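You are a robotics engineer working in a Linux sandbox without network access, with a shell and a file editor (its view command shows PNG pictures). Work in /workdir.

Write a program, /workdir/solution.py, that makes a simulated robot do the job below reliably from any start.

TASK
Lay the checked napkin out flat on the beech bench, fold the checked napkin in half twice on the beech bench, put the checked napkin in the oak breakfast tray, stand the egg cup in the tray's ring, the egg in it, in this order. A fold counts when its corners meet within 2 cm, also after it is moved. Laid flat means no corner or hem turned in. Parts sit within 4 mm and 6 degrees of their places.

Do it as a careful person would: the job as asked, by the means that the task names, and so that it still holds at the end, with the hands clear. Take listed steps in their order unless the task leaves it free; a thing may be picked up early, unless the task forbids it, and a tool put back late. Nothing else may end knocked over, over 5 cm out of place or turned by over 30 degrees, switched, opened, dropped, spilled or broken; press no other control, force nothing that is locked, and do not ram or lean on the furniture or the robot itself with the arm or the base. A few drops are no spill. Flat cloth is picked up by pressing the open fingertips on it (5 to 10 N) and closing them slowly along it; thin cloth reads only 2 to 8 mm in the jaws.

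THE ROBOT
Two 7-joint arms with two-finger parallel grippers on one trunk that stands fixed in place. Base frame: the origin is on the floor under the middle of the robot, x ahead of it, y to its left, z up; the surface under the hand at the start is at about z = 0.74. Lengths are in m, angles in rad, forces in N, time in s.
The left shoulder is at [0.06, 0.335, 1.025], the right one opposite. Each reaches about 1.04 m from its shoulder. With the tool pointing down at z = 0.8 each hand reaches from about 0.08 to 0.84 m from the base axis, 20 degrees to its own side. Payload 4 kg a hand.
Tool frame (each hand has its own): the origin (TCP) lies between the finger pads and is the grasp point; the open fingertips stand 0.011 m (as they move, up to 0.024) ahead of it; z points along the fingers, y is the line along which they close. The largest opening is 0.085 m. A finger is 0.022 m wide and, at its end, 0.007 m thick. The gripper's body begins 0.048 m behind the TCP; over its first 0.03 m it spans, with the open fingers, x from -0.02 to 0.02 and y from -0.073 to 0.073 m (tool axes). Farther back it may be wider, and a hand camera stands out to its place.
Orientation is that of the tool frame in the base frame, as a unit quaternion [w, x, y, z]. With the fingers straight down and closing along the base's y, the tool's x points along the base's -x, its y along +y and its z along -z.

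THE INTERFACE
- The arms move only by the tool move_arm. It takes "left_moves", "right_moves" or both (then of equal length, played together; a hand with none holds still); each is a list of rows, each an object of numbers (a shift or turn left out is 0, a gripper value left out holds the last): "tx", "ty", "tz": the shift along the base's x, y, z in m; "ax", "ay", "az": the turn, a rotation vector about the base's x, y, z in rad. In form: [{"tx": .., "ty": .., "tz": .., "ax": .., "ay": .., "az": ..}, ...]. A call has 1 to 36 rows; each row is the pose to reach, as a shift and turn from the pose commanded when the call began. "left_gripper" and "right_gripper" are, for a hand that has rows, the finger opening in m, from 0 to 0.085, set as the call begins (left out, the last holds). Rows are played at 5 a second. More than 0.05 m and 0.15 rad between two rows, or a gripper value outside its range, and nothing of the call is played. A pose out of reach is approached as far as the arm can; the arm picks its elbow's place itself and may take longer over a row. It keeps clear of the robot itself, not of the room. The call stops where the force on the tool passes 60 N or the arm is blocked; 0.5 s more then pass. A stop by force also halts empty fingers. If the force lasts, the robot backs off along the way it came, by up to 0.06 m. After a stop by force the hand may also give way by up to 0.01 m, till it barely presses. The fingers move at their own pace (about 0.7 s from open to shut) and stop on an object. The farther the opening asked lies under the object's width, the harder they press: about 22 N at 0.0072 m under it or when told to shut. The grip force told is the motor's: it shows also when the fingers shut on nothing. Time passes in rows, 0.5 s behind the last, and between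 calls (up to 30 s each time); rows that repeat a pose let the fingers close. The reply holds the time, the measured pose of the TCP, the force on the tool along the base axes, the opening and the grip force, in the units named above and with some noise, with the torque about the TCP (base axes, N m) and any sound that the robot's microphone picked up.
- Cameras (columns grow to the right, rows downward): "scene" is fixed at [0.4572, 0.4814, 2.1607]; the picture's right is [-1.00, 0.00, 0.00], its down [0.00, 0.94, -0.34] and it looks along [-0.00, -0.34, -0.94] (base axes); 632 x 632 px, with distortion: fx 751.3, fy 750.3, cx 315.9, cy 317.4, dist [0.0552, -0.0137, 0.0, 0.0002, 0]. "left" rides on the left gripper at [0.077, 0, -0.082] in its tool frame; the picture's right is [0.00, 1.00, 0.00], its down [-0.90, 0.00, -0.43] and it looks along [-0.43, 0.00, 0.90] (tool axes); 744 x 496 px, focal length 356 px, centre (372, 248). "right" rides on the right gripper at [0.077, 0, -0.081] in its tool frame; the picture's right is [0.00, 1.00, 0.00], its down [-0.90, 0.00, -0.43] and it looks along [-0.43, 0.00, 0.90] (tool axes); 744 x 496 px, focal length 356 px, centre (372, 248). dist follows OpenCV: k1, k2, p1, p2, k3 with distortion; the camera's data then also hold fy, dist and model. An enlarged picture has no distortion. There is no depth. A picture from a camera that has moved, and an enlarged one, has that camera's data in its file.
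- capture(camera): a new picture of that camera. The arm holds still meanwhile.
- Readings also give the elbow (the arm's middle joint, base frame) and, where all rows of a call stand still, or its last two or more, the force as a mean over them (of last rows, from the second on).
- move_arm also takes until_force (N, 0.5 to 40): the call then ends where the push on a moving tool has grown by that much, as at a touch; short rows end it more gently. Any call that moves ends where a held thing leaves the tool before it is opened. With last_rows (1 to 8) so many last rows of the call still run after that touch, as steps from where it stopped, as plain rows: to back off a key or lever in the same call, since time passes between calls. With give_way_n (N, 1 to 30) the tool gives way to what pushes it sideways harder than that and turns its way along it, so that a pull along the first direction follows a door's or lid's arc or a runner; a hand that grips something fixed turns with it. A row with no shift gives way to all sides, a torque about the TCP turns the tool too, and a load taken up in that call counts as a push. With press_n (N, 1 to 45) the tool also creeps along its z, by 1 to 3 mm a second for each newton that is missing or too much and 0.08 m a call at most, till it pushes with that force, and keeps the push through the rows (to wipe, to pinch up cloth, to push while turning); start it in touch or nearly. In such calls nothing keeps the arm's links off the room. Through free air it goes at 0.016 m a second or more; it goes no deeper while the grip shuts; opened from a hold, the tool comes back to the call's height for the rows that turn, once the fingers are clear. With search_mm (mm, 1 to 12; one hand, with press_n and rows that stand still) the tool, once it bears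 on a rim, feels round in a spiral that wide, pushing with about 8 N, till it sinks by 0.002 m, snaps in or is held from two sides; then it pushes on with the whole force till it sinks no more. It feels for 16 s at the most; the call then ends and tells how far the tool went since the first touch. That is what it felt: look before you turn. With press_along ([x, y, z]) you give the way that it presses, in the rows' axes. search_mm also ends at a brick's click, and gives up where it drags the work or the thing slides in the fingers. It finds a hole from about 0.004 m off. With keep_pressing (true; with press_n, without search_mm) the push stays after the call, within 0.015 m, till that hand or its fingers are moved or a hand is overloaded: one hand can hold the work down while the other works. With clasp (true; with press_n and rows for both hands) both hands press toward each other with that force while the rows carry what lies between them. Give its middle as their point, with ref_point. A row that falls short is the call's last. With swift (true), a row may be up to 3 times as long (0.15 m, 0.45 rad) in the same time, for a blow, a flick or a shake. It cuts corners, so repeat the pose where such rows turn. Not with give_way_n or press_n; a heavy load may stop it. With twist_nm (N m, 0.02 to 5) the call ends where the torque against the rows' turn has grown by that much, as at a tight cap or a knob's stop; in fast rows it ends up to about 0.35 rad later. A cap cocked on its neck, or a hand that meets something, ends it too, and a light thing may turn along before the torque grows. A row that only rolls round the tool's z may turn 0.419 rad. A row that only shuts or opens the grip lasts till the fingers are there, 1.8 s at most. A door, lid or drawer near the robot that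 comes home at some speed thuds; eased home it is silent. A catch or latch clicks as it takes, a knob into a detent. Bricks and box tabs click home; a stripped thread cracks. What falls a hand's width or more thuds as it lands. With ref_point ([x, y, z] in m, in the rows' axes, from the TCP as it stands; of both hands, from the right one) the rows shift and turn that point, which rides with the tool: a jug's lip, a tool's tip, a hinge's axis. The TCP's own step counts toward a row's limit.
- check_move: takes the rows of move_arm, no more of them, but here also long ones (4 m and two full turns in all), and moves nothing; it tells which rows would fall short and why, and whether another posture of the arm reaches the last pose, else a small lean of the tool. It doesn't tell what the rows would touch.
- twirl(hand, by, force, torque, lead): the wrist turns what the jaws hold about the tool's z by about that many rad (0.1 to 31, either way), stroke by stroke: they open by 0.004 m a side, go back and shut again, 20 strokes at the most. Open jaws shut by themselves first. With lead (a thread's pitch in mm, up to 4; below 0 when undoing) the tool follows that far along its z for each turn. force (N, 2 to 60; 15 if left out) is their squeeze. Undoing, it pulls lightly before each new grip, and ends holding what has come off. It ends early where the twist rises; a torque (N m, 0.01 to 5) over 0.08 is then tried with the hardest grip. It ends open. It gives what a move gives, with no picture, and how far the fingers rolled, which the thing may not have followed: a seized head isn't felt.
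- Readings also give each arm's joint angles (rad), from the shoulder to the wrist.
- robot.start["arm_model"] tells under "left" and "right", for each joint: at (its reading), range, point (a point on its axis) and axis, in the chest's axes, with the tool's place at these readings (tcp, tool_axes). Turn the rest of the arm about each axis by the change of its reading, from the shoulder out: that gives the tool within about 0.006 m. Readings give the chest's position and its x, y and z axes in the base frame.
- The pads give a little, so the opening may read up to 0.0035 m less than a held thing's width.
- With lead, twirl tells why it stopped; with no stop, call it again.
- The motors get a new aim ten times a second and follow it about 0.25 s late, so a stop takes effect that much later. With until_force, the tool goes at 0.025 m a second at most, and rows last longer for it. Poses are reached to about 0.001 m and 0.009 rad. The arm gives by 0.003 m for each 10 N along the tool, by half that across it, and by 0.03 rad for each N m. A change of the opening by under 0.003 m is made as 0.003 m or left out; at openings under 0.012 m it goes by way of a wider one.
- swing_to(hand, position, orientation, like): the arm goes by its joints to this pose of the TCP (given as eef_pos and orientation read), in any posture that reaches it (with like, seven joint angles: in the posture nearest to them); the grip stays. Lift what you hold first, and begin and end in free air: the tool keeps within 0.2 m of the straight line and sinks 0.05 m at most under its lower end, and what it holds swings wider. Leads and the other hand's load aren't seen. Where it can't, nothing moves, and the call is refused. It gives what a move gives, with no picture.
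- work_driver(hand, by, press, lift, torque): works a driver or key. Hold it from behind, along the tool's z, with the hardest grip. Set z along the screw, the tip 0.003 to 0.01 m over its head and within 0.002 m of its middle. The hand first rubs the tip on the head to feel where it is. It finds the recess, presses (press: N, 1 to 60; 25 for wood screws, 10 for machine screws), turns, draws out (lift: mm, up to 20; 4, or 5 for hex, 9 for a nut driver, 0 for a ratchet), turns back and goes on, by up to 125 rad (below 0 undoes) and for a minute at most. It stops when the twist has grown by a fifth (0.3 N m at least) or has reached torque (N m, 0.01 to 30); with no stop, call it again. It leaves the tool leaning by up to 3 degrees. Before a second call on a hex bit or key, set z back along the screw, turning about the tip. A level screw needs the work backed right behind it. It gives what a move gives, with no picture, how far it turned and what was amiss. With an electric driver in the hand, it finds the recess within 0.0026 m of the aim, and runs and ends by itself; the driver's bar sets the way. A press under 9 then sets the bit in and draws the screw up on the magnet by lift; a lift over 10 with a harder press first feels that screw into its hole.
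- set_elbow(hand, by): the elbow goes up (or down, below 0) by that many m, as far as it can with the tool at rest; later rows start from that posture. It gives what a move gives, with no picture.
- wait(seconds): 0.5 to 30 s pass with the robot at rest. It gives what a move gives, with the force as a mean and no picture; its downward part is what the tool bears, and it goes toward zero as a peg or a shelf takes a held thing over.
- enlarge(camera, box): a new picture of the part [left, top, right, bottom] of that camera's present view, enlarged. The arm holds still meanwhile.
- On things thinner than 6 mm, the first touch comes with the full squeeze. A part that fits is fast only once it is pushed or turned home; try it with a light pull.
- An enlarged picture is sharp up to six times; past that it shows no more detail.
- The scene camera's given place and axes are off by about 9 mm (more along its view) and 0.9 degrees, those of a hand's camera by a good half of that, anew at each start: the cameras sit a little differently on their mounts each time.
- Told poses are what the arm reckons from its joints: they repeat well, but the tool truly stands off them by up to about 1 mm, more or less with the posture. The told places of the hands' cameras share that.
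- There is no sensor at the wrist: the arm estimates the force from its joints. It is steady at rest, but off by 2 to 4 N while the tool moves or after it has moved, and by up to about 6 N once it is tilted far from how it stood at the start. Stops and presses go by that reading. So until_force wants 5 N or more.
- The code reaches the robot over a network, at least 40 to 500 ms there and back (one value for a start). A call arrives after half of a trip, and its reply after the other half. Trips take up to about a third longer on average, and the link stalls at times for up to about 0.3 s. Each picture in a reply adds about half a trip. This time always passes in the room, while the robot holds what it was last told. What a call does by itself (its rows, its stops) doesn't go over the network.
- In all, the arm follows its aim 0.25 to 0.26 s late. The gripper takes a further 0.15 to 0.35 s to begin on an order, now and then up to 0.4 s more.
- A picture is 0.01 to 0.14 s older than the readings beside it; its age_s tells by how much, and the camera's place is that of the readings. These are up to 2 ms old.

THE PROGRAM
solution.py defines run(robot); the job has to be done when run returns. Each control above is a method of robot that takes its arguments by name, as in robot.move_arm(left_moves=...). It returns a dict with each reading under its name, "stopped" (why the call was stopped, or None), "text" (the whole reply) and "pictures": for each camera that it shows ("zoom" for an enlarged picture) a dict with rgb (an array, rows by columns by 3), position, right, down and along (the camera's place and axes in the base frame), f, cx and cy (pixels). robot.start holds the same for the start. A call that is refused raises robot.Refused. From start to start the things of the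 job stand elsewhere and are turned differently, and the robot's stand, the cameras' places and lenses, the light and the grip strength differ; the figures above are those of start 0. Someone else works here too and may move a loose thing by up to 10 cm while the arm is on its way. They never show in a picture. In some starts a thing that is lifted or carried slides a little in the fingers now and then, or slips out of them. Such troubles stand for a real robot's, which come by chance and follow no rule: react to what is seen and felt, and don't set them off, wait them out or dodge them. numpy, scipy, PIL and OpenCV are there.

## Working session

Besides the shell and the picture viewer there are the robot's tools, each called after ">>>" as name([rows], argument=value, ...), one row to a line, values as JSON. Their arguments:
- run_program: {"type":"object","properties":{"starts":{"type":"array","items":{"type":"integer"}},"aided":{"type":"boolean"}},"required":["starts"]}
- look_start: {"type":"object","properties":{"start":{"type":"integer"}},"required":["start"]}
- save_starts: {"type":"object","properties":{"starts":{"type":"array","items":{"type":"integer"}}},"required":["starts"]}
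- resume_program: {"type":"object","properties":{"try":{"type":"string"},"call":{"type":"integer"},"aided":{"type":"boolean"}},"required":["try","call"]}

Start 0 reads:
time_s: 0.0
left_eef_pos: [0.4434, 0.1228, 1.0519]
left_orientation: [0.001, 0.0, 1.0, 0.0]
left_contact_force: [0.0, 0.0, 0.0]
left_moment: [0.0, 0.0, 0.0]
left_opening: 0.085
left_grip_force: 0.2
left_joint angles: [0.052, 0.379, -0.648, 1.45, 0.23, 1.388, 2.433]
left_elbow: [0.2119, 0.3288, 1.4169]
right_eef_pos: [0.488, -0.2391, 1.0596]
right_orientation: [0.0, 0.0, 1.0, 0.0]
right_contact_force: [0.0, 0.0, 0.0]
right_moment: [0.0, 0.0, 0.0]
right_opening: 0.085
right_grip_force: 0.1
right_joint angles: [-0.483, 0.541, -1.162, 1.417, 0.494, 1.499, 2.482]
right_elbow: [0.244, -0.436, 1.3881]
chest position: [0.0001, 0.0, 1.0247]
chest axes: [[1.0, 0.0004, 0.0], [-0.0004, 1.0, 0.0], [0.0, 0.0, 1.0]]
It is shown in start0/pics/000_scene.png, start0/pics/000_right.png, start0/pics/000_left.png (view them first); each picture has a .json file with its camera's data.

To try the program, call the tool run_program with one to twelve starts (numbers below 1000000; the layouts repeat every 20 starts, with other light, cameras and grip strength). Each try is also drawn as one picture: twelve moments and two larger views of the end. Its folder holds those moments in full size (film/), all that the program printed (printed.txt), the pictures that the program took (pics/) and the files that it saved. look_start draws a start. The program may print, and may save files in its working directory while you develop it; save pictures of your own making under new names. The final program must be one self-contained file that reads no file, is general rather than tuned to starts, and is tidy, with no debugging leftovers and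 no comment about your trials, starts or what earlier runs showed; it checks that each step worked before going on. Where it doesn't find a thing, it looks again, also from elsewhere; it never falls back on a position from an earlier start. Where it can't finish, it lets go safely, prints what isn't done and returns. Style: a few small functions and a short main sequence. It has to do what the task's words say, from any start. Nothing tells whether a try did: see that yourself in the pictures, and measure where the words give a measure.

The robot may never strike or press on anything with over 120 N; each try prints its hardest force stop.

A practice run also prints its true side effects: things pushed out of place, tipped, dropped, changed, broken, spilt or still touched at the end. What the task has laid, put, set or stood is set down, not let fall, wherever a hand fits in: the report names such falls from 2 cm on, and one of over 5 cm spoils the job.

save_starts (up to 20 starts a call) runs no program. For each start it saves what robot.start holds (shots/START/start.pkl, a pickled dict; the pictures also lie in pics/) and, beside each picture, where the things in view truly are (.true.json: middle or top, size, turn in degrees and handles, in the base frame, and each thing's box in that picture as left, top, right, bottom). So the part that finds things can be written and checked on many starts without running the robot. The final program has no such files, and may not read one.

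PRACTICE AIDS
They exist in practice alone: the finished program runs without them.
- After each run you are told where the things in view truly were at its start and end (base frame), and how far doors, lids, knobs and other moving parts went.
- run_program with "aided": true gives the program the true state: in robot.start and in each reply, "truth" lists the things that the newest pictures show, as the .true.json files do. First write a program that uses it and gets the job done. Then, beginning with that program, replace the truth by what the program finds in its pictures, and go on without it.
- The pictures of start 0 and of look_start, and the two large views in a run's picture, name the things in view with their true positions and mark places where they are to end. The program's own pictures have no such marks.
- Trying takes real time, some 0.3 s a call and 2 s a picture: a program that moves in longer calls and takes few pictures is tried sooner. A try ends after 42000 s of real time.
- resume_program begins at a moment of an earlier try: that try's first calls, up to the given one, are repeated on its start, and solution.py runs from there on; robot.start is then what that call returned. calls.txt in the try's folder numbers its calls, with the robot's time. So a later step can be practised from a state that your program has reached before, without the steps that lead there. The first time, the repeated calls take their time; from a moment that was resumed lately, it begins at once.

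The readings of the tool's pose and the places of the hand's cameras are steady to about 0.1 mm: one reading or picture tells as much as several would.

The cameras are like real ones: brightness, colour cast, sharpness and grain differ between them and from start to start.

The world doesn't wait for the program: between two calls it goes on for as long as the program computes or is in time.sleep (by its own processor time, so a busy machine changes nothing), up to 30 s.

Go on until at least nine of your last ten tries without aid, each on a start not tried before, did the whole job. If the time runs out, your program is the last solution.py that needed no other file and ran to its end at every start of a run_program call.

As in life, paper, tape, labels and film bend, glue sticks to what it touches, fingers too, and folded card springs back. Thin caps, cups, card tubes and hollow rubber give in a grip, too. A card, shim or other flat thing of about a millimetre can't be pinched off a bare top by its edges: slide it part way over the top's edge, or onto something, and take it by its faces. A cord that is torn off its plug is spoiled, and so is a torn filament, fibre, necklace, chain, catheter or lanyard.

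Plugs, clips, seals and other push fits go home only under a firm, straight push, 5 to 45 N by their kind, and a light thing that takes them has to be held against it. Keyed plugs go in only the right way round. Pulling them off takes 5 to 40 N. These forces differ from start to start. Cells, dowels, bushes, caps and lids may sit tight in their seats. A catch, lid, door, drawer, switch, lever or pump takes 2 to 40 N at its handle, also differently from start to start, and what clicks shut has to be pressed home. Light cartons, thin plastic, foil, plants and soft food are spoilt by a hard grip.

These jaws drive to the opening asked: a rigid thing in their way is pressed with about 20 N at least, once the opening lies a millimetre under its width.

```bash
cd /workdir; ls -laR . | head -50; cat start0/pics/*.json; nproc; free -g; python3 -c "import sys; print(sys.version)"; pip list 2>/dev/null
```

```text
.:
total 16
drwxr-xr-x  4 agent agent 4096 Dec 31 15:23 .
drwxr-xr-x 22 root  root  4096 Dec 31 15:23 ..
drwxr-xr-x  2 agent agent 4096 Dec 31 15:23 pics
drwxr-xr-x  3 agent agent 4096 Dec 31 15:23 start0

./pics:
total 8
drwxr-xr-x 2 agent agent 4096 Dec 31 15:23 .
drwxr-xr-x 4 agent agent 4096 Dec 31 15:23 ..

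./start0:
total 12
drwxr-xr-x 3 agent agent 4096 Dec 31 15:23 .
drwxr-xr-x 4 agent agent 4096 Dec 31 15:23 ..
drwxr-xr-x 2 agent agent 4096 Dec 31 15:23 pics

./start0/pics:
total 1420
drwxr-xr-x 2 agent agent   4096 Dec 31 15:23 .
drwxr-xr-x 3 agent agent   4096 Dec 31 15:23 ..
-rw-r--r-- 1 agent agent    192 Jan  1  1970 000_left.json
-rw-r--r-- 1 agent agent 522143 Jan  1  1970 000_left.png
-rw-r--r-- 1 agent agent    195 Jan  1  1970 000_right.json
-rw-r--r-- 1 agent agent 417643 Jan  1  1970 000_right.png
-rw-r--r-- 1 agent agent    270 Jan  1  1970 000_scene.json
-rw-r--r-- 1 agent agent 489935 Jan  1  1970 000_scene.png
{"position": [0.367, 0.1224, 1.1328], "right": [-0.0002, 1.0, -0.0], "down": [0.9019, 0.0002, 0.4319], "along": [0.4319, 0.0001, -0.9019], "f": 355.8, "cx": 372.0, "cy": 248.0, "age_s": 0.024}{"position": [0.4103, -0.2396, 1.1413], "right": [-0.0003, 1.0, 0.0003], "down": [0.9021, 0.0001, 0.4317], "along": [0.4317, 0.0004, -0.9021], "f": 355.8, "cx": 372.0, "cy": 248.0, "age_s": 0.03}{"position": [0.4572, 0.4814, 2.1607], "right": [-1.0, 0.0047, 0.0], "down": [0.0044, 0.9409, -0.3386], "along": [-0.0016, -0.3386, -0.9409], "f": 751.3, "cx": 315.9, "cy": 317.4, "fy": 750.3, "dist": [0.0552, -0.0137, 0.0, 0.0002, 0], "model": "radial", "age_s": 0.036}2
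               total        used        free      shared  buff/cache   available
Mem:               3           0           3           0           0           3
Swap:              0           0           0
3.13.15 (main, Aug  5 2026, 12:25:43) [GCC 15.3.0]
```

View /workdir/start0/pics/000_scene.png

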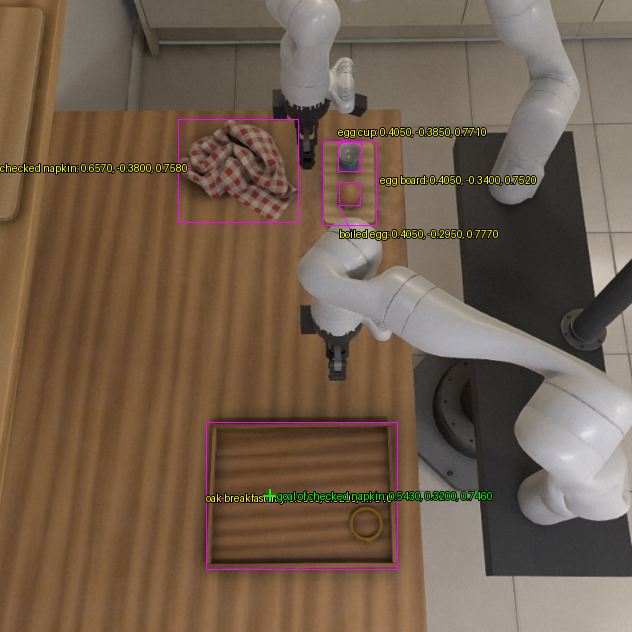

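View /workdir/start0/pics/000_right.png

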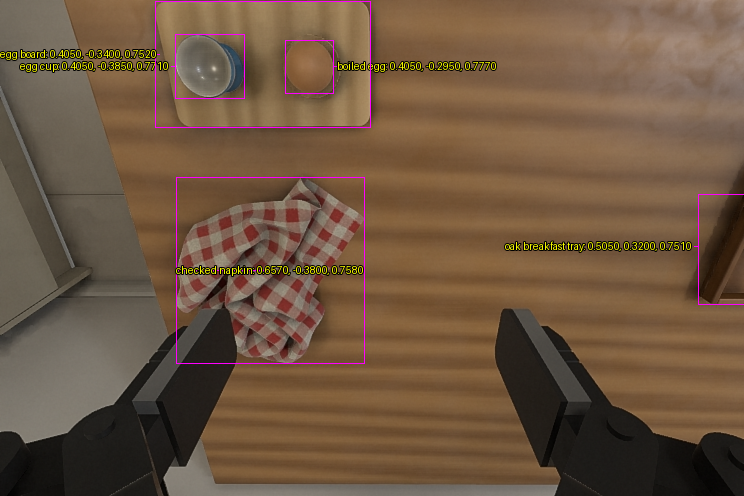

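View /workdir/start0/pics/000_left.png

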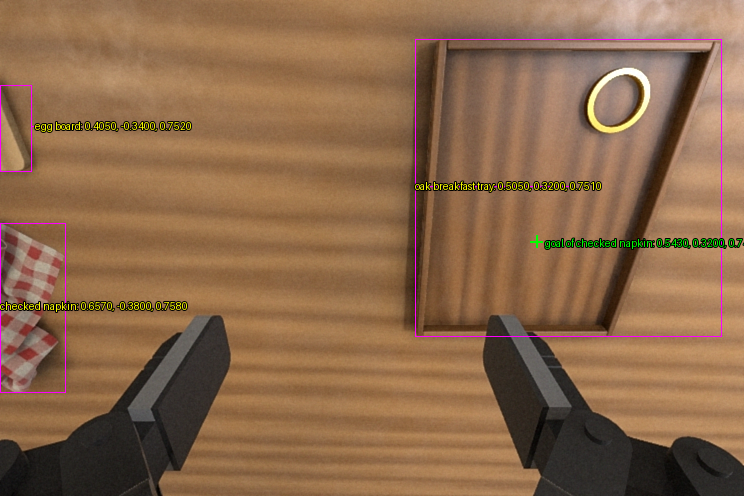

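>>> save_starts(starts=[0,1,2,3,4,5,6,7,8,9,10,11,12,13,14,15,16,17,18,19])

```text
shots/0: start.pkl, pics/000_scene.true.json, pics/000_right.true.json, pics/000_left.true.json
shots/1: start.pkl, pics/000_scene.true.json, pics/000_right.true.json, pics/000_left.true.json
shots/2: start.pkl, pics/000_scene.true.json, pics/000_right.true.json, pics/000_left.true.json
shots/3: start.pkl, pics/000_scene.true.json, pics/000_right.true.json, pics/000_left.true.json
shots/4: start.pkl, pics/000_scene.true.json, pics/000_right.true.json, pics/000_left.true.json
shots/5: start.pkl, pics/000_scene.true.json, pics/000_right.true.json, pics/000_left.true.json
shots/6: start.pkl, pics/000_scene.true.json, pics/000_right.true.json, pics/000_left.true.json
shots/7: start.pkl, pics/000_scene.true.json, pics/000_right.true.json, pics/000_left.true.json
shots/8: start.pkl, pics/000_scene.true.json, pics/000_right.true.json, pics/000_left.true.json
shots/9: start.pkl, pics/000_scene.true.json, pics/000_right.true.json, pics/000_left.true.json
shots/10: start.pkl, pics/000_scene.true.json, pics/000_right.true.json, pics/000_left.true.json
shots/11: start.pkl, pics/000_scene.true.json, pics/000_right.true.json, pics/000_left.true.json
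shots/12: start.pkl, pics/000_scene.true.json, pics/000_right.true.json, pics/000_left.true.json
shots/13: start.pkl, pics/000_scene.true.json, pics/000_right.true.json, pics/000_left.true.json
shots/14: start.pkl, pics/000_scene.true.json, pics/000_right.true.json, pics/000_left.true.json
shots/15: start.pkl, pics/000_scene.true.json, pics/000_right.true.json, pics/000_left.true.json
shots/16: start.pkl, pics/000_scene.true.json, pics/000_right.true.json, pics/000_left.true.json
shots/17: start.pkl, pics/000_scene.true.json, pics/000_right.true.json, pics/000_left.true.json
shots/18: start.pkl, pics/000_scene.true.json, pics/000_right.true.json, pics/000_left.true.json
shots/19: start.pkl, pics/000_scene.true.json, pics/000_right.true.json, pics/000_left.true.json
```

```bash
cd /workdir; ls -R shots/0; cat shots/0/pics/000_scene.true.json; echo; python3 -c "
import pickle
d=pickle.load(open('shots/0/start.pkl','rb'))
for k,v in d.items():
    if k=='pictures':
        for c,p in v.items(): print(c,{a:(b if a!='rgb' else b.shape) for a,b in p.items()})
    else: print(k,':',v)
"; python3 -c "
import numpy, scipy, cv2, PIL; print(numpy.__version__, scipy.__version__, cv2.__version__, PIL.__version__)"; python3 -c "import matplotlib" ; python3 -c "import torch"; which gcc g++
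```

```text
shots/0:
pics
start.pkl

shots/0/pics:
000_left.json
000_left.png
000_left.true.json
000_right.json
000_right.png
000_right.true.json
000_scene.json
000_scene.png
000_scene.true.json
{"time_s": 0.0, "things": [{"name": "checked napkin", "centre": [0.657, -0.38, 0.758], "corners": [[0.513, -0.317, 0.751], [0.672, -0.482, 0.754], [0.772, -0.373, 0.753], [0.566, -0.247, 0.741]], "top_z": 0.796, "own_corners": [[0.707, -0.352, 0.74], [0.75, -0.432, 0.742], [0.629, -0.442, 0.74], [0.566, -0.247, 0.741]], "lies_open": 0.27, "box": [178, 119, 298, 222]}, {"name": "beech bench", "top": [0.685, 0.14, 0.74], "size": [1.33, 0.79], "yaw": -90.0}, {"name": "oak breakfast tray", "top": [0.543, 0.32, 0.746], "size": [0.24, 0.244], "yaw": -90.0}, {"name": "egg cup", "centre": [0.405, -0.385, 0.771], "size": [0.05, 0.05, 0.042], "yaw": 0.0, "tilt": 0, "foot_top_z": [0.75, 0.792], "box": [338, 142, 361, 171]}, {"name": "boiled egg", "centre": [0.405, -0.295, 0.777], "size": [0.043, 0.042, 0.055], "yaw": 0.0, "tilt": 0, "foot_top_z": [0.75, 0.805], "box": [339, 182, 360, 205]}, {"name": "egg board", "centre": [0.405, -0.34, 0.752], "size": [0.11, 0.2, 0.024], "yaw": 0.0, "tilt": 0, "foot_top_z": [0.74, 0.764], "box": [323, 141, 376, 225]}, {"name": "oak breakfast tray", "centre": [0.505, 0.32, 0.751], "size": [0.26, 0.34, 0.022], "yaw": -90.0, "tilt": 0, "foot_top_z": [0.74, 0.762], "box": [206, 422, 397, 569]}]}
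stopped : None
text : time_s: 0.0
left_eef_pos: [0.4434, 0.1228, 1.0519]
left_orientation: [0.001, 0.0, 1.0, 0.0]
left_contact_force: [0.0, 0.0, 0.0]
left_moment: [0.0, 0.0, 0.0]
left_opening: 0.085
left_grip_force: 0.2
left_joint angles: [0.052, 0.379, -0.648, 1.45, 0.23, 1.388, 2.433]
left_elbow: [0.2119, 0.3288, 1.4169]
right_eef_pos: [0.488, -0.2391, 1.0596]
right_orientation: [0.0, 0.0, 1.0, 0.0]
right_contact_force: [0.0, 0.0, 0.0]
right_moment: [0.0, 0.0, 0.0]
right_opening: 0.085
right_grip_force: 0.1
right_joint angles: [-0.483, 0.541, -1.162, 1.417, 0.494, 1.499, 2.482]
right_elbow: [0.244, -0.436, 1.3881]
chest position: [0.0001, 0.0, 1.0247]
chest axes: [[1.0, 0.0004, 0.0], [-0.0004, 1.0, 0.0], [0.0, 0.0, 1.0]]
time_s : 0.0
left_eef_pos : [0.4434, 0.1228, 1.0519]
left_orientation : [0.001, 0.0, 1.0, 0.0]
left_contact_force : [0.0, 0.0, 0.0]
left_moment : [0.0, 0.0, 0.0]
left_opening : 0.085
left_grip_force : 0.2
left_joint angles : [0.052, 0.379, -0.648, 1.45, 0.23, 1.388, 2.433]
left_elbow : [0.2119, 0.3288, 1.4169]
right_eef_pos : [0.488, -0.2391, 1.0596]
right_orientation : [0.0, 0.0, 1.0, 0.0]
right_contact_force : [0.0, 0.0, 0.0]
right_moment : [0.0, 0.0, 0.0]
right_opening : 0.085
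right_grip_force : 0.1
right_joint angles : [-0.483, 0.541, -1.162, 1.417, 0.494, 1.499, 2.482]
right_elbow : [0.244, -0.436, 1.3881]
chest position : [0.0001, 0.0, 1.0247]
chest axes : [[1.0, 0.0004, 0.0], [-0.0004, 1.0, 0.0], [0.0, 0.0, 1.0]]
scene {'position': array([0.4572, 0.4814, 2.1607]), 'right': array([-1.    ,  0.0047,  0.    ]), 'down': array([ 0.0044,  0.9409, -0.3386]), 'along': array([-0.0016, -0.3386, -0.9409]), 'f': 751.3, 'cx': 315.9, 'cy': 317.4, 'fy': 750.3, 'dist': array([ 0.0552, -0.0137,  0.    ,  0.0002,  0.    ]), 'model': 'radial', 'age_s': 0.036, 'rgb': (632, 632, 3)}
right {'position': array([ 0.4103, -0.2396,  1.1413]), 'right': array([-3.e-04,  1.e+00,  3.e-04]), 'down': array([9.021e-01, 1.000e-04, 4.317e-01]), 'along': array([ 4.317e-01,  4.000e-04, -9.021e-01]), 'f': 355.8, 'cx': 372.0, 'cy': 248.0, 'age_s': 0.03, 'rgb': (496, 744, 3)}
left {'position': array([0.367 , 0.1224, 1.1328]), 'right': array([-2.e-04,  1.e+00, -0.e+00]), 'down': array([9.019e-01, 2.000e-04, 4.319e-01]), 'along': array([ 4.319e-01,  1.000e-04, -9.019e-01]), 'f': 355.8, 'cx': 372.0, 'cy': 248.0, 'age_s': 0.024, 'rgb': (496, 744, 3)}
arm_model : {'left': {'at': [0.05236, 0.37909, -0.64822, 1.45089, 0.22986, 1.38736, 2.43334], 'range': [[-3.05433, 3.05433], [-2.19911, 2.19911], [-3.05433, 3.05433], [0.03491, 2.53073], [-3.05433, 3.05433], [-2.04204, 2.04204], [-3.05433, 3.05433]], 'point': [[0.06, 0.33, -0.1284], [0.0603, 0.3354, 0.0], [0.1384, 0.3377, 0.1954], [0.2123, 0.3287, 0.3923], [0.3642, 0.1906, 0.3559], [0.4432, 0.1227, 0.3366], [0.4432, 0.1226, 0.1692]], 'axis': [[0.0, 0.0, -1.0], [0.0523, 0.9986, 0.0], [0.3695, -0.0193, 0.929], [0.6018, 0.7668, -0.2234], [0.7471, -0.6393, -0.1817], [0.6503, 0.7597, 0.0007], [0.0011, 0.0, -1.0]], 'slides': [False, False, False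, False, False, False, False], 'tcp': [0.4434, 0.1226, 0.0271], 'tool_axes': [[-1.0, -0.0002, -0.0011], [-0.0002, 1.0, 0.0], [0.0011, 0.0, -1.0]]}, 'right': {'at': [-0.48276, 0.54175, -1.16309, 1.41686, 0.49428, 1.49959, 2.48238], 'range': [[-3.05433, 3.05433], [-2.19911, 2.19911], [-3.05433, 3.05433], [0.03491, 2.53073], [-3.05433, 3.05433], [-2.04204, 2.04204], [-3.05433, 3.05433]], 'point': [[0.06, -0.33, -0.1284], [0.0575, -0.3348, 0.0], [0.1506, -0.3908, 0.1803], [0.2434, -0.4365, 0.3635], [0.4045, -0.3046, 0.3518], [0.4879, -0.2397, 0.3443], [0.4879, -0.2395, 0.1769]], 'axis': [[0.0, 0.0, 1.0], [0.4641, 0.8858, 0.0], [-0.4567, 0.2393, -0.8568], [-0.5127, 0.7163, 0.4733], [-0.7885, -0.611, 0.0706], [-0.6126, 0.7904, 0.0002], [-0.0003, -0.0004, 1.0]], 'slides': [False, False, False, False, False, False, False], 'tcp': [0.4879, -0.2395, 0.0348], 'tool_axes': [[-1.0, -0.0001, -0.0003], [-0.0001, 1.0, 0.0004], [0.0003, 0.0004, -1.0]]}}
2.3.5 1.16.1 4.12.0 12.3.0Traceback (most recent call last):
  File "<string>", line 1, in <module>
    import matplotlib
ModuleNotFoundError: No module named 'matplotlib'
Traceback (most recent call last):
  File "<string>", line 1, in <module>
    import torch
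ModuleNotFoundError: No module named 'torch'
which: no gcc in (/usr/local/sbin:/usr/local/bin:/usr/sbin:/usr/bin:/sbin:/bin)
which: no g++ in (/usr/local/sbin:/usr/local/bin:/usr/sbin:/usr/bin:/sbin:/bin)
```

```bash
cd /workdir; cat > /tmp/sheet.py <<'E'
import sys,json
from PIL import Image, ImageDraw
for part in range(2):
    W=Image.new('RGB',(632*4//1,632*3))
    for i in range(10):
        s=part*10+i
        im=Image.open(f'shots/{s}/pics/000_scene.png').convert('RGB')
        ImageDraw.Draw(im).text((5,5),str(s),fill=(255,255,0),font_size=40)
        W.paste(im,((i%4)*632,(i//4)*632))
    W=W.resize((W.width*3//4,W.height*3//4),Image.LANCZOS)
    W.save(f'/tmp/sheet{part}.png')
for s in range(20):
    d=json.load(open(f'shots/{s}/pics/000_scene.true.json'))
    c=json.load(open(f'shots/{s}/pics/000_scene.json'))
    print(s,c['position'],c['along'],c['right'],c['f'])
    for t in d['things']:
        print('   ',{k:v for k,v in t.items() if k not in('box','corners')})
E
python3 /tmp/sheet.py
```

```text
0 [0.4572, 0.4814, 2.1607] [-0.0016, -0.3386, -0.9409] [-1.0, 0.0047, 0.0] 751.3
    {'name': 'checked napkin', 'centre': [0.657, -0.38, 0.758], 'top_z': 0.796, 'own_corners': [[0.707, -0.352, 0.74], [0.75, -0.432, 0.742], [0.629, -0.442, 0.74], [0.566, -0.247, 0.741]], 'lies_open': 0.27}
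    {'name': 'beech bench', 'top': [0.685, 0.14, 0.74], 'size': [1.33, 0.79], 'yaw': -90.0}
    {'name': 'oak breakfast tray', 'top': [0.543, 0.32, 0.746], 'size': [0.24, 0.244], 'yaw': -90.0}
    {'name': 'egg cup', 'centre': [0.405, -0.385, 0.771], 'size': [0.05, 0.05, 0.042], 'yaw': 0.0, 'tilt': 0, 'foot_top_z': [0.75, 0.792]}
    {'name': 'boiled egg', 'centre': [0.405, -0.295, 0.777], 'size': [0.043, 0.042, 0.055], 'yaw': 0.0, 'tilt': 0, 'foot_top_z': [0.75, 0.805]}
    {'name': 'egg board', 'centre': [0.405, -0.34, 0.752], 'size': [0.11, 0.2, 0.024], 'yaw': 0.0, 'tilt': 0, 'foot_top_z': [0.74, 0.764]}
    {'name': 'oak breakfast tray', 'centre': [0.505, 0.32, 0.751], 'size': [0.26, 0.34, 0.022], 'yaw': -90.0, 'tilt': 0, 'foot_top_z': [0.74, 0.762]}
1 [0.4199, 0.4911, 1.8318] [0.0318, -0.3623, -0.9315] [-0.9962, -0.0875, 0.0] 546.7
    {'name': 'checked napkin', 'centre': [0.663, -0.198, 0.757], 'top_z': 0.797, 'own_corners': [[0.692, -0.161, 0.741], [0.765, -0.231, 0.741], [0.7, -0.305, 0.741], [0.517, -0.113, 0.741]], 'lies_open': 0.31}
    {'name': 'beech bench', 'top': [0.685, 0.24, 0.74], 'size': [1.33, 0.79], 'yaw': -90.0}
    {'name': 'oak breakfast tray', 'top': [0.543, 0.42, 0.746], 'size': [0.24, 0.244], 'yaw': -90.0}
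    {'name': 'egg cup', 'centre': [0.369, -0.265, 0.771], 'size': [0.05, 0.05, 0.042], 'yaw': -38.0, 'tilt': 0, 'foot_top_z': [0.75, 0.792]}
    {'name': 'boiled egg', 'centre': [0.369, -0.183, 0.777], 'size': [0.043, 0.042, 0.055], 'yaw': 56.0, 'tilt': 0, 'foot_top_z': [0.75, 0.805]}
    {'name': 'egg board', 'centre': [0.415, -0.24, 0.752], 'size': [0.11, 0.2, 0.024], 'yaw': 0.0, 'tilt': 0, 'foot_top_z': [0.74, 0.764]}
    {'name': 'oak breakfast tray', 'centre': [0.505, 0.42, 0.751], 'size': [0.26, 0.34, 0.022], 'yaw': -90.0, 'tilt': 0, 'foot_top_z': [0.74, 0.762]}
2 [0.6258, 0.3223, 1.8217] [-0.2615, -0.2502, -0.9322] [-0.6914, 0.7225, 0.0] 518.8
    {'name': 'checked napkin', 'centre': [0.558, -0.334, 0.759], 'top_z': 0.805, 'own_corners': [[0.585, -0.296, 0.741], [0.645, -0.387, 0.741], [0.528, -0.406, 0.741], [0.434, -0.224, 0.741]], 'lies_open': 0.27}
    {'name': 'beech bench', 'top': [0.585, 0.19, 0.74], 'size': [1.33, 0.79], 'yaw': -90.0}
    {'name': 'oak breakfast tray', 'top': [0.443, 0.37, 0.746], 'size': [0.24, 0.244], 'yaw': -90.0}
    {'name': 'egg cup', 'centre': [0.307, -0.345, 0.771], 'size': [0.05, 0.05, 0.042], 'yaw': 163.0, 'tilt': 0, 'foot_top_z': [0.75, 0.792]}
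    {'name': 'boiled egg', 'centre': [0.314, -0.263, 0.777], 'size': [0.043, 0.042, 0.055], 'yaw': 2.0, 'tilt': 0, 'foot_top_z': [0.75, 0.805]}
    {'name': 'egg board', 'centre': [0.315, -0.308, 0.752], 'size': [0.11, 0.2, 0.024], 'yaw': 2.0, 'tilt': 0, 'foot_top_z': [0.74, 0.764]}
    {'name': 'oak breakfast tray', 'centre': [0.405, 0.37, 0.751], 'size': [0.26, 0.34, 0.022], 'yaw': -90.0, 'tilt': 0, 'foot_top_z': [0.74, 0.762]}
3 [0.4414, 0.3049, 1.8782] [0.0021, -0.2476, -0.9689] [-1.0, -0.0084, 0.0] 557.5
    {'name': 'checked napkin', 'centre': [0.678, -0.306, 0.758], 'top_z': 0.797, 'own_corners': [[0.712, -0.262, 0.74], [0.785, -0.334, 0.745], [0.676, -0.399, 0.741], [0.541, -0.22, 0.741]], 'lies_open': 0.28}
    {'name': 'beech bench', 'top': [0.685, 0.19, 0.74], 'size': [1.33, 0.79], 'yaw': -90.0}
    {'name': 'oak breakfast tray', 'top': [0.543, 0.37, 0.746], 'size': [0.24, 0.244], 'yaw': -90.0}
    {'name': 'egg cup', 'centre': [0.37, -0.343, 0.771], 'size': [0.05, 0.05, 0.042], 'yaw': -147.0, 'tilt': 0, 'foot_top_z': [0.75, 0.792]}
    {'name': 'boiled egg', 'centre': [0.401, -0.243, 0.777], 'size': [0.043, 0.042, 0.055], 'yaw': 5.0, 'tilt': 0, 'foot_top_z': [0.75, 0.805]}
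    {'name': 'egg board', 'centre': [0.405, -0.288, 0.752], 'size': [0.11, 0.2, 0.024], 'yaw': 5.0, 'tilt': 0, 'foot_top_z': [0.74, 0.764]}
    {'name': 'oak breakfast tray', 'centre': [0.505, 0.37, 0.751], 'size': [0.26, 0.34, 0.022], 'yaw': -90.0, 'tilt': 0, 'foot_top_z': [0.74, 0.762]}
4 [0.6021, 0.4004, 1.8569] [-0.1559, -0.2696, -0.9503] [-0.8656, 0.5007, 0.0] 540.3
    {'name': 'checked napkin', 'centre': [0.65, -0.148, 0.761], 'top_z': 0.829, 'own_corners': [[0.682, -0.119, 0.741], [0.749, -0.199, 0.747], [0.635, -0.222, 0.764], [0.526, -0.049, 0.743]], 'lies_open': 0.21}
    {'name': 'beech bench', 'top': [0.685, 0.29, 0.74], 'size': [1.33, 0.79], 'yaw': -90.0}
    {'name': 'oak breakfast tray', 'top': [0.543, 0.47, 0.746], 'size': [0.24, 0.244], 'yaw': -90.0}
    {'name': 'egg cup', 'centre': [0.408, -0.234, 0.771], 'size': [0.05, 0.05, 0.042], 'yaw': -5.0, 'tilt': 0, 'foot_top_z': [0.75, 0.792]}
    {'name': 'boiled egg', 'centre': [0.366, -0.156, 0.777], 'size': [0.043, 0.042, 0.055], 'yaw': -52.0, 'tilt': 0, 'foot_top_z': [0.75, 0.805]}
    {'name': 'egg board', 'centre': [0.411, -0.189, 0.752], 'size': [0.11, 0.2, 0.024], 'yaw': -5.0, 'tilt': 0, 'foot_top_z': [0.74, 0.764]}
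    {'name': 'oak breakfast tray', 'centre': [0.505, 0.47, 0.751], 'size': [0.26, 0.34, 0.022], 'yaw': -90.0, 'tilt': 0, 'foot_top_z': [0.74, 0.762]}
5 [0.4737, 0.5757, 2.1454] [-0.014, -0.3725, -0.9279] [-0.9993, 0.0376, 0.0] 742.8
    {'name': 'checked napkin', 'centre': [0.669, -0.277, 0.758], 'top_z': 0.796, 'own_corners': [[0.713, -0.241, 0.741], [0.757, -0.342, 0.742], [0.645, -0.369, 0.741], [0.58, -0.162, 0.741]], 'lies_open': 0.27}
    {'name': 'beech bench', 'top': [0.685, 0.19, 0.74], 'size': [1.33, 0.79], 'yaw': -90.0}
    {'name': 'oak breakfast tray', 'top': [0.543, 0.37, 0.746], 'size': [0.24, 0.244], 'yaw': -90.0}
    {'name': 'egg cup', 'centre': [0.398, -0.35, 0.771], 'size': [0.05, 0.05, 0.042], 'yaw': -8.0, 'tilt': 0, 'foot_top_z': [0.75, 0.792]}
    {'name': 'boiled egg', 'centre': [0.411, -0.261, 0.777], 'size': [0.043, 0.042, 0.055], 'yaw': -8.0, 'tilt': 0, 'foot_top_z': [0.75, 0.805]}
    {'name': 'egg board', 'centre': [0.404, -0.305, 0.752], 'size': [0.11, 0.2, 0.024], 'yaw': -8.0, 'tilt': 0, 'foot_top_z': [0.74, 0.764]}
    {'name': 'oak breakfast tray', 'centre': [0.505, 0.37, 0.751], 'size': [0.26, 0.34, 0.022], 'yaw': -90.0, 'tilt': 0, 'foot_top_z': [0.74, 0.762]}
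6 [0.4643, 0.5263, 2.1746] [-0.0776, -0.3123, -0.9468] [-0.9705, 0.2413, 0.0] 759.6
    {'name': 'checked napkin', 'centre': [0.569, -0.203, 0.758], 'top_z': 0.794, 'own_corners': [[0.611, -0.163, 0.741], [0.642, -0.275, 0.743], [0.555, -0.325, 0.741], [0.473, -0.061, 0.741]], 'lies_open': 0.26}
    {'name': 'beech bench', 'top': [0.585, 0.24, 0.74], 'size': [1.33, 0.79], 'yaw': -90.0}
    {'name': 'oak breakfast tray', 'top': [0.443, 0.42, 0.746], 'size': [0.24, 0.244], 'yaw': -90.0}
    {'name': 'egg cup', 'centre': [0.315, -0.285, 0.771], 'size': [0.05, 0.05, 0.042], 'yaw': 0.0, 'tilt': 0, 'foot_top_z': [0.75, 0.792]}
    {'name': 'boiled egg', 'centre': [0.315, -0.195, 0.777], 'size': [0.043, 0.042, 0.055], 'yaw': 0.0, 'tilt': 0, 'foot_top_z': [0.75, 0.805]}
    {'name': 'oak breakfast tray', 'centre': [0.405, 0.42, 0.751], 'size': [0.26, 0.34, 0.022], 'yaw': -90.0, 'tilt': 0, 'foot_top_z': [0.74, 0.762]}
    {'name': 'egg board', 'centre': [0.315, -0.24, 0.752], 'size': [0.11, 0.2, 0.024], 'yaw': 0.0, 'tilt': 0, 'foot_top_z': [0.74, 0.764]}
7 [0.0309, -0.1482, 1.8247] [0.2893, 0.1276, -0.9487] [0.4035, -0.915, 0.0] 567.7
    {'name': 'checked napkin', 'centre': [0.586, -0.203, 0.758], 'top_z': 0.797, 'own_corners': [[0.624, -0.159, 0.741], [0.69, -0.226, 0.741], [0.589, -0.291, 0.74], [0.45, -0.105, 0.741]], 'lies_open': 0.28}
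    {'name': 'beech bench', 'top': [0.585, 0.24, 0.74], 'size': [1.33, 0.79], 'yaw': -90.0}
    {'name': 'oak breakfast tray', 'top': [0.443, 0.42, 0.746], 'size': [0.24, 0.244], 'yaw': -90.0}
    {'name': 'egg cup', 'centre': [0.288, -0.276, 0.771], 'size': [0.05, 0.05, 0.042], 'yaw': 8.0, 'tilt': 0, 'foot_top_z': [0.75, 0.792]}
    {'name': 'boiled egg', 'centre': [0.275, -0.187, 0.777], 'size': [0.043, 0.042, 0.055], 'yaw': 8.0, 'tilt': 0, 'foot_top_z': [0.75, 0.805]}
    {'name': 'oak breakfast tray', 'centre': [0.405, 0.42, 0.751], 'size': [0.26, 0.34, 0.022], 'yaw': -90.0, 'tilt': 0, 'foot_top_z': [0.74, 0.762]}
    {'name': 'egg board', 'centre': [0.282, -0.232, 0.752], 'size': [0.11, 0.2, 0.024], 'yaw': 8.0, 'tilt': 0, 'foot_top_z': [0.74, 0.764]}
8 [0.5315, 0.1518, 1.8843] [-0.1449, -0.0872, -0.9856] [-0.5157, 0.8568, 0.0] 509.1
    {'name': 'checked napkin', 'centre': [0.577, -0.285, 0.756], 'top_z': 0.793, 'own_corners': [[0.608, -0.243, 0.741], [0.689, -0.318, 0.741], [0.556, -0.353, 0.741], [0.442, -0.19, 0.741]], 'lies_open': 0.31}
    {'name': 'beech bench', 'top': [0.585, 0.19, 0.74], 'size': [1.33, 0.79], 'yaw': -90.0}
    {'name': 'oak breakfast tray', 'top': [0.443, 0.37, 0.746], 'size': [0.24, 0.244], 'yaw': -90.0}
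    {'name': 'egg cup', 'centre': [0.281, -0.337, 0.771], 'size': [0.05, 0.05, 0.042], 'yaw': -2.0, 'tilt': 0, 'foot_top_z': [0.75, 0.792]}
    {'name': 'boiled egg', 'centre': [0.285, -0.248, 0.777], 'size': [0.043, 0.042, 0.055], 'yaw': -2.0, 'tilt': 0, 'foot_top_z': [0.75, 0.805]}
    {'name': 'egg board', 'centre': [0.283, -0.292, 0.752], 'size': [0.11, 0.2, 0.024], 'yaw': -2.0, 'tilt': 0, 'foot_top_z': [0.74, 0.764]}
    {'name': 'oak breakfast tray', 'centre': [0.405, 0.37, 0.751], 'size': [0.26, 0.34, 0.022], 'yaw': -90.0, 'tilt': 0, 'foot_top_z': [0.74, 0.762]}
9 [0.6692, 0.1613, 1.8403] [-0.2523, -0.1796, -0.9508] [-0.5797, 0.8148, 0.0] 490.0
    {'name': 'checked napkin', 'centre': [0.645, -0.366, 0.758], 'top_z': 0.798, 'own_corners': [[0.687, -0.331, 0.741], [0.738, -0.406, 0.743], [0.624, -0.445, 0.74], [0.543, -0.239, 0.741]], 'lies_open': 0.31}
    {'name': 'beech bench', 'top': [0.635, 0.09, 0.74], 'size': [1.33, 0.79], 'yaw': -90.0}
    {'name': 'oak breakfast tray', 'top': [0.493, 0.27, 0.746], 'size': [0.24, 0.244], 'yaw': -90.0}
    {'name': 'egg cup', 'centre': [0.345, -0.441, 0.771], 'size': [0.05, 0.05, 0.042], 'yaw': 4.0, 'tilt': 0, 'foot_top_z': [0.75, 0.792]}
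    {'name': 'boiled egg', 'centre': [0.344, -0.361, 0.777], 'size': [0.043, 0.042, 0.055], 'yaw': -2.0, 'tilt': 0, 'foot_top_z': [0.75, 0.805]}
    {'name': 'oak breakfast tray', 'centre': [0.455, 0.27, 0.751], 'size': [0.26, 0.34, 0.022], 'yaw': -90.0, 'tilt': 0, 'foot_top_z': [0.74, 0.762]}
    {'name': 'egg board', 'centre': [0.343, -0.406, 0.752], 'size': [0.11, 0.2, 0.024], 'yaw': -2.0, 'tilt': 0, 'foot_top_z': [0.74, 0.764]}
10 [0.4948, 0.4426, 2.1986] [-0.0254, -0.2739, -0.9614] [-0.9957, 0.0925, 0.0] 776.3
    {'name': 'checked napkin', 'centre': [0.693, -0.319, 0.762], 'top_z': 0.804, 'own_corners': [[0.745, -0.259, 0.745], [0.805, -0.333, 0.743], [0.679, -0.414, 0.741], [0.536, -0.248, 0.741]], 'lies_open': 0.26}
    {'name': 'beech bench', 'top': [0.685, 0.19, 0.74], 'size': [1.33, 0.79], 'yaw': -90.0}
    {'name': 'oak breakfast tray', 'top': [0.543, 0.37, 0.746], 'size': [0.24, 0.244], 'yaw': -90.0}
    {'name': 'egg cup', 'centre': [0.381, -0.31, 0.771], 'size': [0.05, 0.05, 0.042], 'yaw': 113.0, 'tilt': 0, 'foot_top_z': [0.75, 0.792]}
    {'name': 'boiled egg', 'centre': [0.396, -0.23, 0.777], 'size': [0.043, 0.042, 0.055], 'yaw': 7.0, 'tilt': 0, 'foot_top_z': [0.75, 0.805]}
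    {'name': 'egg board', 'centre': [0.401, -0.275, 0.752], 'size': [0.11, 0.2, 0.024], 'yaw': 7.0, 'tilt': 0, 'foot_top_z': [0.74, 0.764]}
    {'name': 'oak breakfast tray', 'centre': [0.505, 0.37, 0.751], 'size': [0.26, 0.34, 0.022], 'yaw': -90.0, 'tilt': 0, 'foot_top_z': [0.74, 0.762]}
11 [0.725, -0.1539, 1.8446] [-0.2845, 0.0872, -0.9547] [0.2932, 0.9561, 0.0] 531.2
    {'name': 'checked napkin', 'centre': [0.641, -0.427, 0.76], 'top_z': 0.804, 'own_corners': [[0.67, -0.37, 0.741], [0.747, -0.454, 0.744], [0.675, -0.529, 0.741], [0.521, -0.322, 0.741]], 'lies_open': 0.27}
    {'name': 'beech bench', 'top': [0.635, 0.09, 0.74], 'size': [1.33, 0.79], 'yaw': -90.0}
    {'name': 'oak breakfast tray', 'top': [0.493, 0.27, 0.746], 'size': [0.24, 0.244], 'yaw': -90.0}
    {'name': 'egg cup', 'centre': [0.316, -0.439, 0.771], 'size': [0.05, 0.05, 0.042], 'yaw': -135.0, 'tilt': 0, 'foot_top_z': [0.75, 0.792]}
    {'name': 'boiled egg', 'centre': [0.358, -0.34, 0.777], 'size': [0.043, 0.042, 0.055], 'yaw': 4.0, 'tilt': 0, 'foot_top_z': [0.75, 0.805]}
    {'name': 'egg board', 'centre': [0.361, -0.385, 0.752], 'size': [0.11, 0.2, 0.024], 'yaw': 4.0, 'tilt': 0, 'foot_top_z': [0.74, 0.764]}
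    {'name': 'oak breakfast tray', 'centre': [0.455, 0.27, 0.751], 'size': [0.26, 0.34, 0.022], 'yaw': -90.0, 'tilt': 0, 'foot_top_z': [0.74, 0.762]}
12 [0.5326, 0.1344, 2.243] [-0.0104, -0.1126, -0.9936] [-0.9958, 0.092, 0.0] 782.0
    {'name': 'checked napkin', 'centre': [0.633, -0.38, 0.761], 'top_z': 0.805, 'own_corners': [[0.654, -0.327, 0.74], [0.739, -0.393, 0.741], [0.658, -0.468, 0.747], [0.494, -0.309, 0.741]], 'lies_open': 0.23}
    {'name': 'beech bench', 'top': [0.635, 0.14, 0.74], 'size': [1.33, 0.79], 'yaw': -90.0}
    {'name': 'oak breakfast tray', 'top': [0.493, 0.32, 0.746], 'size': [0.24, 0.244], 'yaw': -90.0}
    {'name': 'egg cup', 'centre': [0.331, -0.393, 0.771], 'size': [0.05, 0.05, 0.042], 'yaw': 78.0, 'tilt': 0, 'foot_top_z': [0.75, 0.792]}
    {'name': 'boiled egg', 'centre': [0.352, -0.294, 0.777], 'size': [0.043, 0.042, 0.055], 'yaw': 6.0, 'tilt': 0, 'foot_top_z': [0.75, 0.805]}
    {'name': 'oak breakfast tray', 'centre': [0.455, 0.32, 0.751], 'size': [0.26, 0.34, 0.022], 'yaw': -90.0, 'tilt': 0, 'foot_top_z': [0.74, 0.762]}
    {'name': 'egg board', 'centre': [0.357, -0.338, 0.752], 'size': [0.11, 0.2, 0.024], 'yaw': 6.0, 'tilt': 0, 'foot_top_z': [0.74, 0.764]}
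13 [0.4542, 0.1685, 1.8867] [-0.0013, -0.1766, -0.9843] [-1.0, 0.0072, 0.0] 553.1
    {'name': 'checked napkin', 'centre': [0.675, -0.354, 0.757], 'top_z': 0.792, 'own_corners': [[0.703, -0.318, 0.741], [0.77, -0.377, 0.744], [0.679, -0.435, 0.741], [0.551, -0.238, 0.741]], 'lies_open': 0.3}
    {'name': 'beech bench', 'top': [0.685, 0.14, 0.74], 'size': [1.33, 0.79], 'yaw': -90.0}
    {'name': 'oak breakfast tray', 'top': [0.543, 0.32, 0.746], 'size': [0.24, 0.244], 'yaw': -90.0}
    {'name': 'egg cup', 'centre': [0.404, -0.397, 0.771], 'size': [0.05, 0.05, 0.042], 'yaw': -87.0, 'tilt': 0, 'foot_top_z': [0.75, 0.792]}
    {'name': 'boiled egg', 'centre': [0.401, -0.319, 0.777], 'size': [0.043, 0.042, 0.055], 'yaw': -2.0, 'tilt': 0, 'foot_top_z': [0.75, 0.805]}
    {'name': 'egg board', 'centre': [0.399, -0.364, 0.752], 'size': [0.11, 0.2, 0.024], 'yaw': -2.0, 'tilt': 0, 'foot_top_z': [0.74, 0.764]}
    {'name': 'oak breakfast tray', 'centre': [0.505, 0.32, 0.751], 'size': [0.26, 0.34, 0.022], 'yaw': -90.0, 'tilt': 0, 'foot_top_z': [0.74, 0.762]}
14 [0.5619, 0.307, 2.2103] [-0.0815, -0.2215, -0.9717] [-0.9386, 0.3451, 0.0] 798.2
    {'name': 'checked napkin', 'centre': [0.579, -0.349, 0.758], 'top_z': 0.801, 'own_corners': [[0.608, -0.276, 0.745], [0.68, -0.346, 0.743], [0.608, -0.473, 0.741], [0.411, -0.302, 0.741]], 'lies_open': 0.3}
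    {'name': 'beech bench', 'top': [0.585, 0.19, 0.74], 'size': [1.33, 0.79], 'yaw': -90.0}
    {'name': 'oak breakfast tray', 'top': [0.443, 0.37, 0.746], 'size': [0.24, 0.244], 'yaw': -90.0}
    {'name': 'egg cup', 'centre': [0.299, -0.333, 0.771], 'size': [0.05, 0.05, 0.042], 'yaw': -8.0, 'tilt': 0, 'foot_top_z': [0.75, 0.792]}
    {'name': 'boiled egg', 'centre': [0.312, -0.244, 0.777], 'size': [0.043, 0.042, 0.055], 'yaw': -8.0, 'tilt': 0, 'foot_top_z': [0.75, 0.805]}
    {'name': 'oak breakfast tray', 'centre': [0.405, 0.37, 0.751], 'size': [0.26, 0.34, 0.022], 'yaw': -90.0, 'tilt': 0, 'foot_top_z': [0.74, 0.762]}
    {'name': 'egg board', 'centre': [0.305, -0.288, 0.752], 'size': [0.11, 0.2, 0.024], 'yaw': -8.0, 'tilt': 0, 'foot_top_z': [0.74, 0.764]}
15 [0.3974, 0.1472, 1.9069] [0.017, -0.0969, -0.9951] [-0.985, -0.1724, 0.0] 526.1
    {'name': 'checked napkin', 'centre': [0.567, -0.25, 0.759], 'top_z': 0.799, 'own_corners': [[0.603, -0.198, 0.741], [0.666, -0.286, 0.742], [0.574, -0.322, 0.742], [0.423, -0.172, 0.741]], 'lies_open': 0.27}
    {'name': 'beech bench', 'top': [0.585, 0.24, 0.74], 'size': [1.33, 0.79], 'yaw': -90.0}
    {'name': 'oak breakfast tray', 'top': [0.443, 0.42, 0.746], 'size': [0.24, 0.244], 'yaw': -90.0}
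    {'name': 'egg cup', 'centre': [0.279, -0.292, 0.771], 'size': [0.05, 0.05, 0.042], 'yaw': 57.0, 'tilt': 0, 'foot_top_z': [0.75, 0.792]}
    {'name': 'boiled egg', 'centre': [0.301, -0.194, 0.777], 'size': [0.043, 0.042, 0.055], 'yaw': 2.0, 'tilt': 0, 'foot_top_z': [0.75, 0.805]}
    {'name': 'egg board', 'centre': [0.303, -0.239, 0.752], 'size': [0.11, 0.2, 0.024], 'yaw': 2.0, 'tilt': 0, 'foot_top_z': [0.74, 0.764]}
    {'name': 'oak breakfast tray', 'centre': [0.405, 0.42, 0.751], 'size': [0.26, 0.34, 0.022], 'yaw': -90.0, 'tilt': 0, 'foot_top_z': [0.74, 0.762]}
16 [0.4888, 0.1624, 1.896] [-0.0395, -0.127, -0.9911] [-0.9549, 0.2968, 0.0] 548.9
    {'name': 'checked napkin', 'centre': [0.656, -0.257, 0.759], 'top_z': 0.798, 'own_corners': [[0.701, -0.223, 0.741], [0.742, -0.324, 0.744], [0.633, -0.336, 0.741], [0.548, -0.121, 0.741]], 'lies_open': 0.28}
    {'name': 'beech bench', 'top': [0.685, 0.19, 0.74], 'size': [1.33, 0.79], 'yaw': -90.0}
    {'name': 'oak breakfast tray', 'top': [0.543, 0.37, 0.746], 'size': [0.24, 0.244], 'yaw': -90.0}
    {'name': 'egg cup', 'centre': [0.401, -0.342, 0.771], 'size': [0.05, 0.05, 0.042], 'yaw': 19.0, 'tilt': 0, 'foot_top_z': [0.75, 0.792]}
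    {'name': 'boiled egg', 'centre': [0.383, -0.265, 0.777], 'size': [0.043, 0.042, 0.055], 'yaw': 9.0, 'tilt': 0, 'foot_top_z': [0.75, 0.805]}
    {'name': 'egg board', 'centre': [0.39, -0.31, 0.752], 'size': [0.11, 0.2, 0.024], 'yaw': 9.0, 'tilt': 0, 'foot_top_z': [0.74, 0.764]}
    {'name': 'oak breakfast tray', 'centre': [0.505, 0.37, 0.751], 'size': [0.26, 0.34, 0.022], 'yaw': -90.0, 'tilt': 0, 'foot_top_z': [0.74, 0.762]}
17 [0.573, 0.3594, 2.2154] [-0.0888, -0.2444, -0.9656] [-0.9399, 0.3415, 0.0] 763.7
    {'name': 'checked napkin', 'centre': [0.702, -0.287, 0.762], 'top_z': 0.821, 'own_corners': [[0.746, -0.262, 0.741], [0.788, -0.345, 0.765], [0.657, -0.344, 0.747], [0.614, -0.151, 0.741]], 'lies_open': 0.21}
    {'name': 'beech bench', 'top': [0.685, 0.19, 0.74], 'size': [1.33, 0.79], 'yaw': -90.0}
    {'name': 'oak breakfast tray', 'top': [0.543, 0.37, 0.746], 'size': [0.24, 0.244], 'yaw': -90.0}
    {'name': 'egg cup', 'centre': [0.381, -0.35, 0.771], 'size': [0.05, 0.05, 0.042], 'yaw': -11.0, 'tilt': 0, 'foot_top_z': [0.75, 0.792]}
    {'name': 'boiled egg', 'centre': [0.397, -0.261, 0.777], 'size': [0.043, 0.042, 0.055], 'yaw': -11.0, 'tilt': 0, 'foot_top_z': [0.75, 0.805]}
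    {'name': 'egg board', 'centre': [0.389, -0.305, 0.752], 'size': [0.11, 0.2, 0.024], 'yaw': -11.0, 'tilt': 0, 'foot_top_z': [0.74, 0.764]}
    {'name': 'oak breakfast tray', 'centre': [0.505, 0.37, 0.751], 'size': [0.26, 0.34, 0.022], 'yaw': -90.0, 'tilt': 0, 'foot_top_z': [0.74, 0.762]}
18 [0.5474, -0.0168, 1.896] [-0.1309, -0.0154, -0.9913] [-0.1172, 0.9931, 0.0] 534.4
    {'name': 'checked napkin', 'centre': [0.62, -0.394, 0.759], 'top_z': 0.798, 'own_corners': [[0.667, -0.35, 0.74], [0.69, -0.464, 0.741], [0.603, -0.498, 0.741], [0.535, -0.265, 0.741]], 'lies_open': 0.27}
    {'name': 'beech bench', 'top': [0.635, 0.09, 0.74], 'size': [1.33, 0.79], 'yaw': -90.0}
    {'name': 'oak breakfast tray', 'top': [0.493, 0.27, 0.746], 'size': [0.24, 0.244], 'yaw': -90.0}
    {'name': 'egg cup', 'centre': [0.317, -0.421, 0.771], 'size': [0.05, 0.05, 0.042], 'yaw': 179.0, 'tilt': 0, 'foot_top_z': [0.75, 0.792]}
    {'name': 'boiled egg', 'centre': [0.342, -0.343, 0.777], 'size': [0.043, 0.042, 0.055], 'yaw': 7.0, 'tilt': 0, 'foot_top_z': [0.75, 0.805]}
    {'name': 'egg board', 'centre': [0.347, -0.387, 0.752], 'size': [0.11, 0.2, 0.024], 'yaw': 7.0, 'tilt': 0, 'foot_top_z': [0.74, 0.764]}
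    {'name': 'oak breakfast tray', 'centre': [0.455, 0.27, 0.751], 'size': [0.26, 0.34, 0.022], 'yaw': -90.0, 'tilt': 0, 'foot_top_z': [0.74, 0.762]}
19 [0.4734, 0.2664, 1.9046] [0.0495, -0.1678, -0.9846] [-0.9591, -0.2831, 0.0] 487.1
    {'name': 'checked napkin', 'centre': [0.681, -0.225, 0.757], 'top_z': 0.799, 'own_corners': [[0.708, -0.175, 0.74], [0.768, -0.281, 0.754], [0.668, -0.316, 0.741], [0.555, -0.125, 0.742]], 'lies_open': 0.3}
    {'name': 'beech bench', 'top': [0.685, 0.29, 0.74], 'size': [1.33, 0.79], 'yaw': -90.0}
    {'name': 'oak breakfast tray', 'top': [0.543, 0.47, 0.746], 'size': [0.24, 0.244], 'yaw': -90.0}
    {'name': 'egg cup', 'centre': [0.37, -0.221, 0.771], 'size': [0.05, 0.05, 0.042], 'yaw': 134.0, 'tilt': 0, 'foot_top_z': [0.75, 0.792]}
    {'name': 'boiled egg', 'centre': [0.414, -0.144, 0.777], 'size': [0.043, 0.042, 0.055], 'yaw': 1.0, 'tilt': 0, 'foot_top_z': [0.75, 0.805]}
    {'name': 'oak breakfast tray', 'centre': [0.505, 0.47, 0.751], 'size': [0.26, 0.34, 0.022], 'yaw': -90.0, 'tilt': 0, 'foot_top_z': [0.74, 0.762]}
    {'name': 'egg board', 'centre': [0.415, -0.189, 0.752], 'size': [0.11, 0.2, 0.024], 'yaw': 1.0, 'tilt': 0, 'foot_top_z': [0.74, 0.764]}
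```

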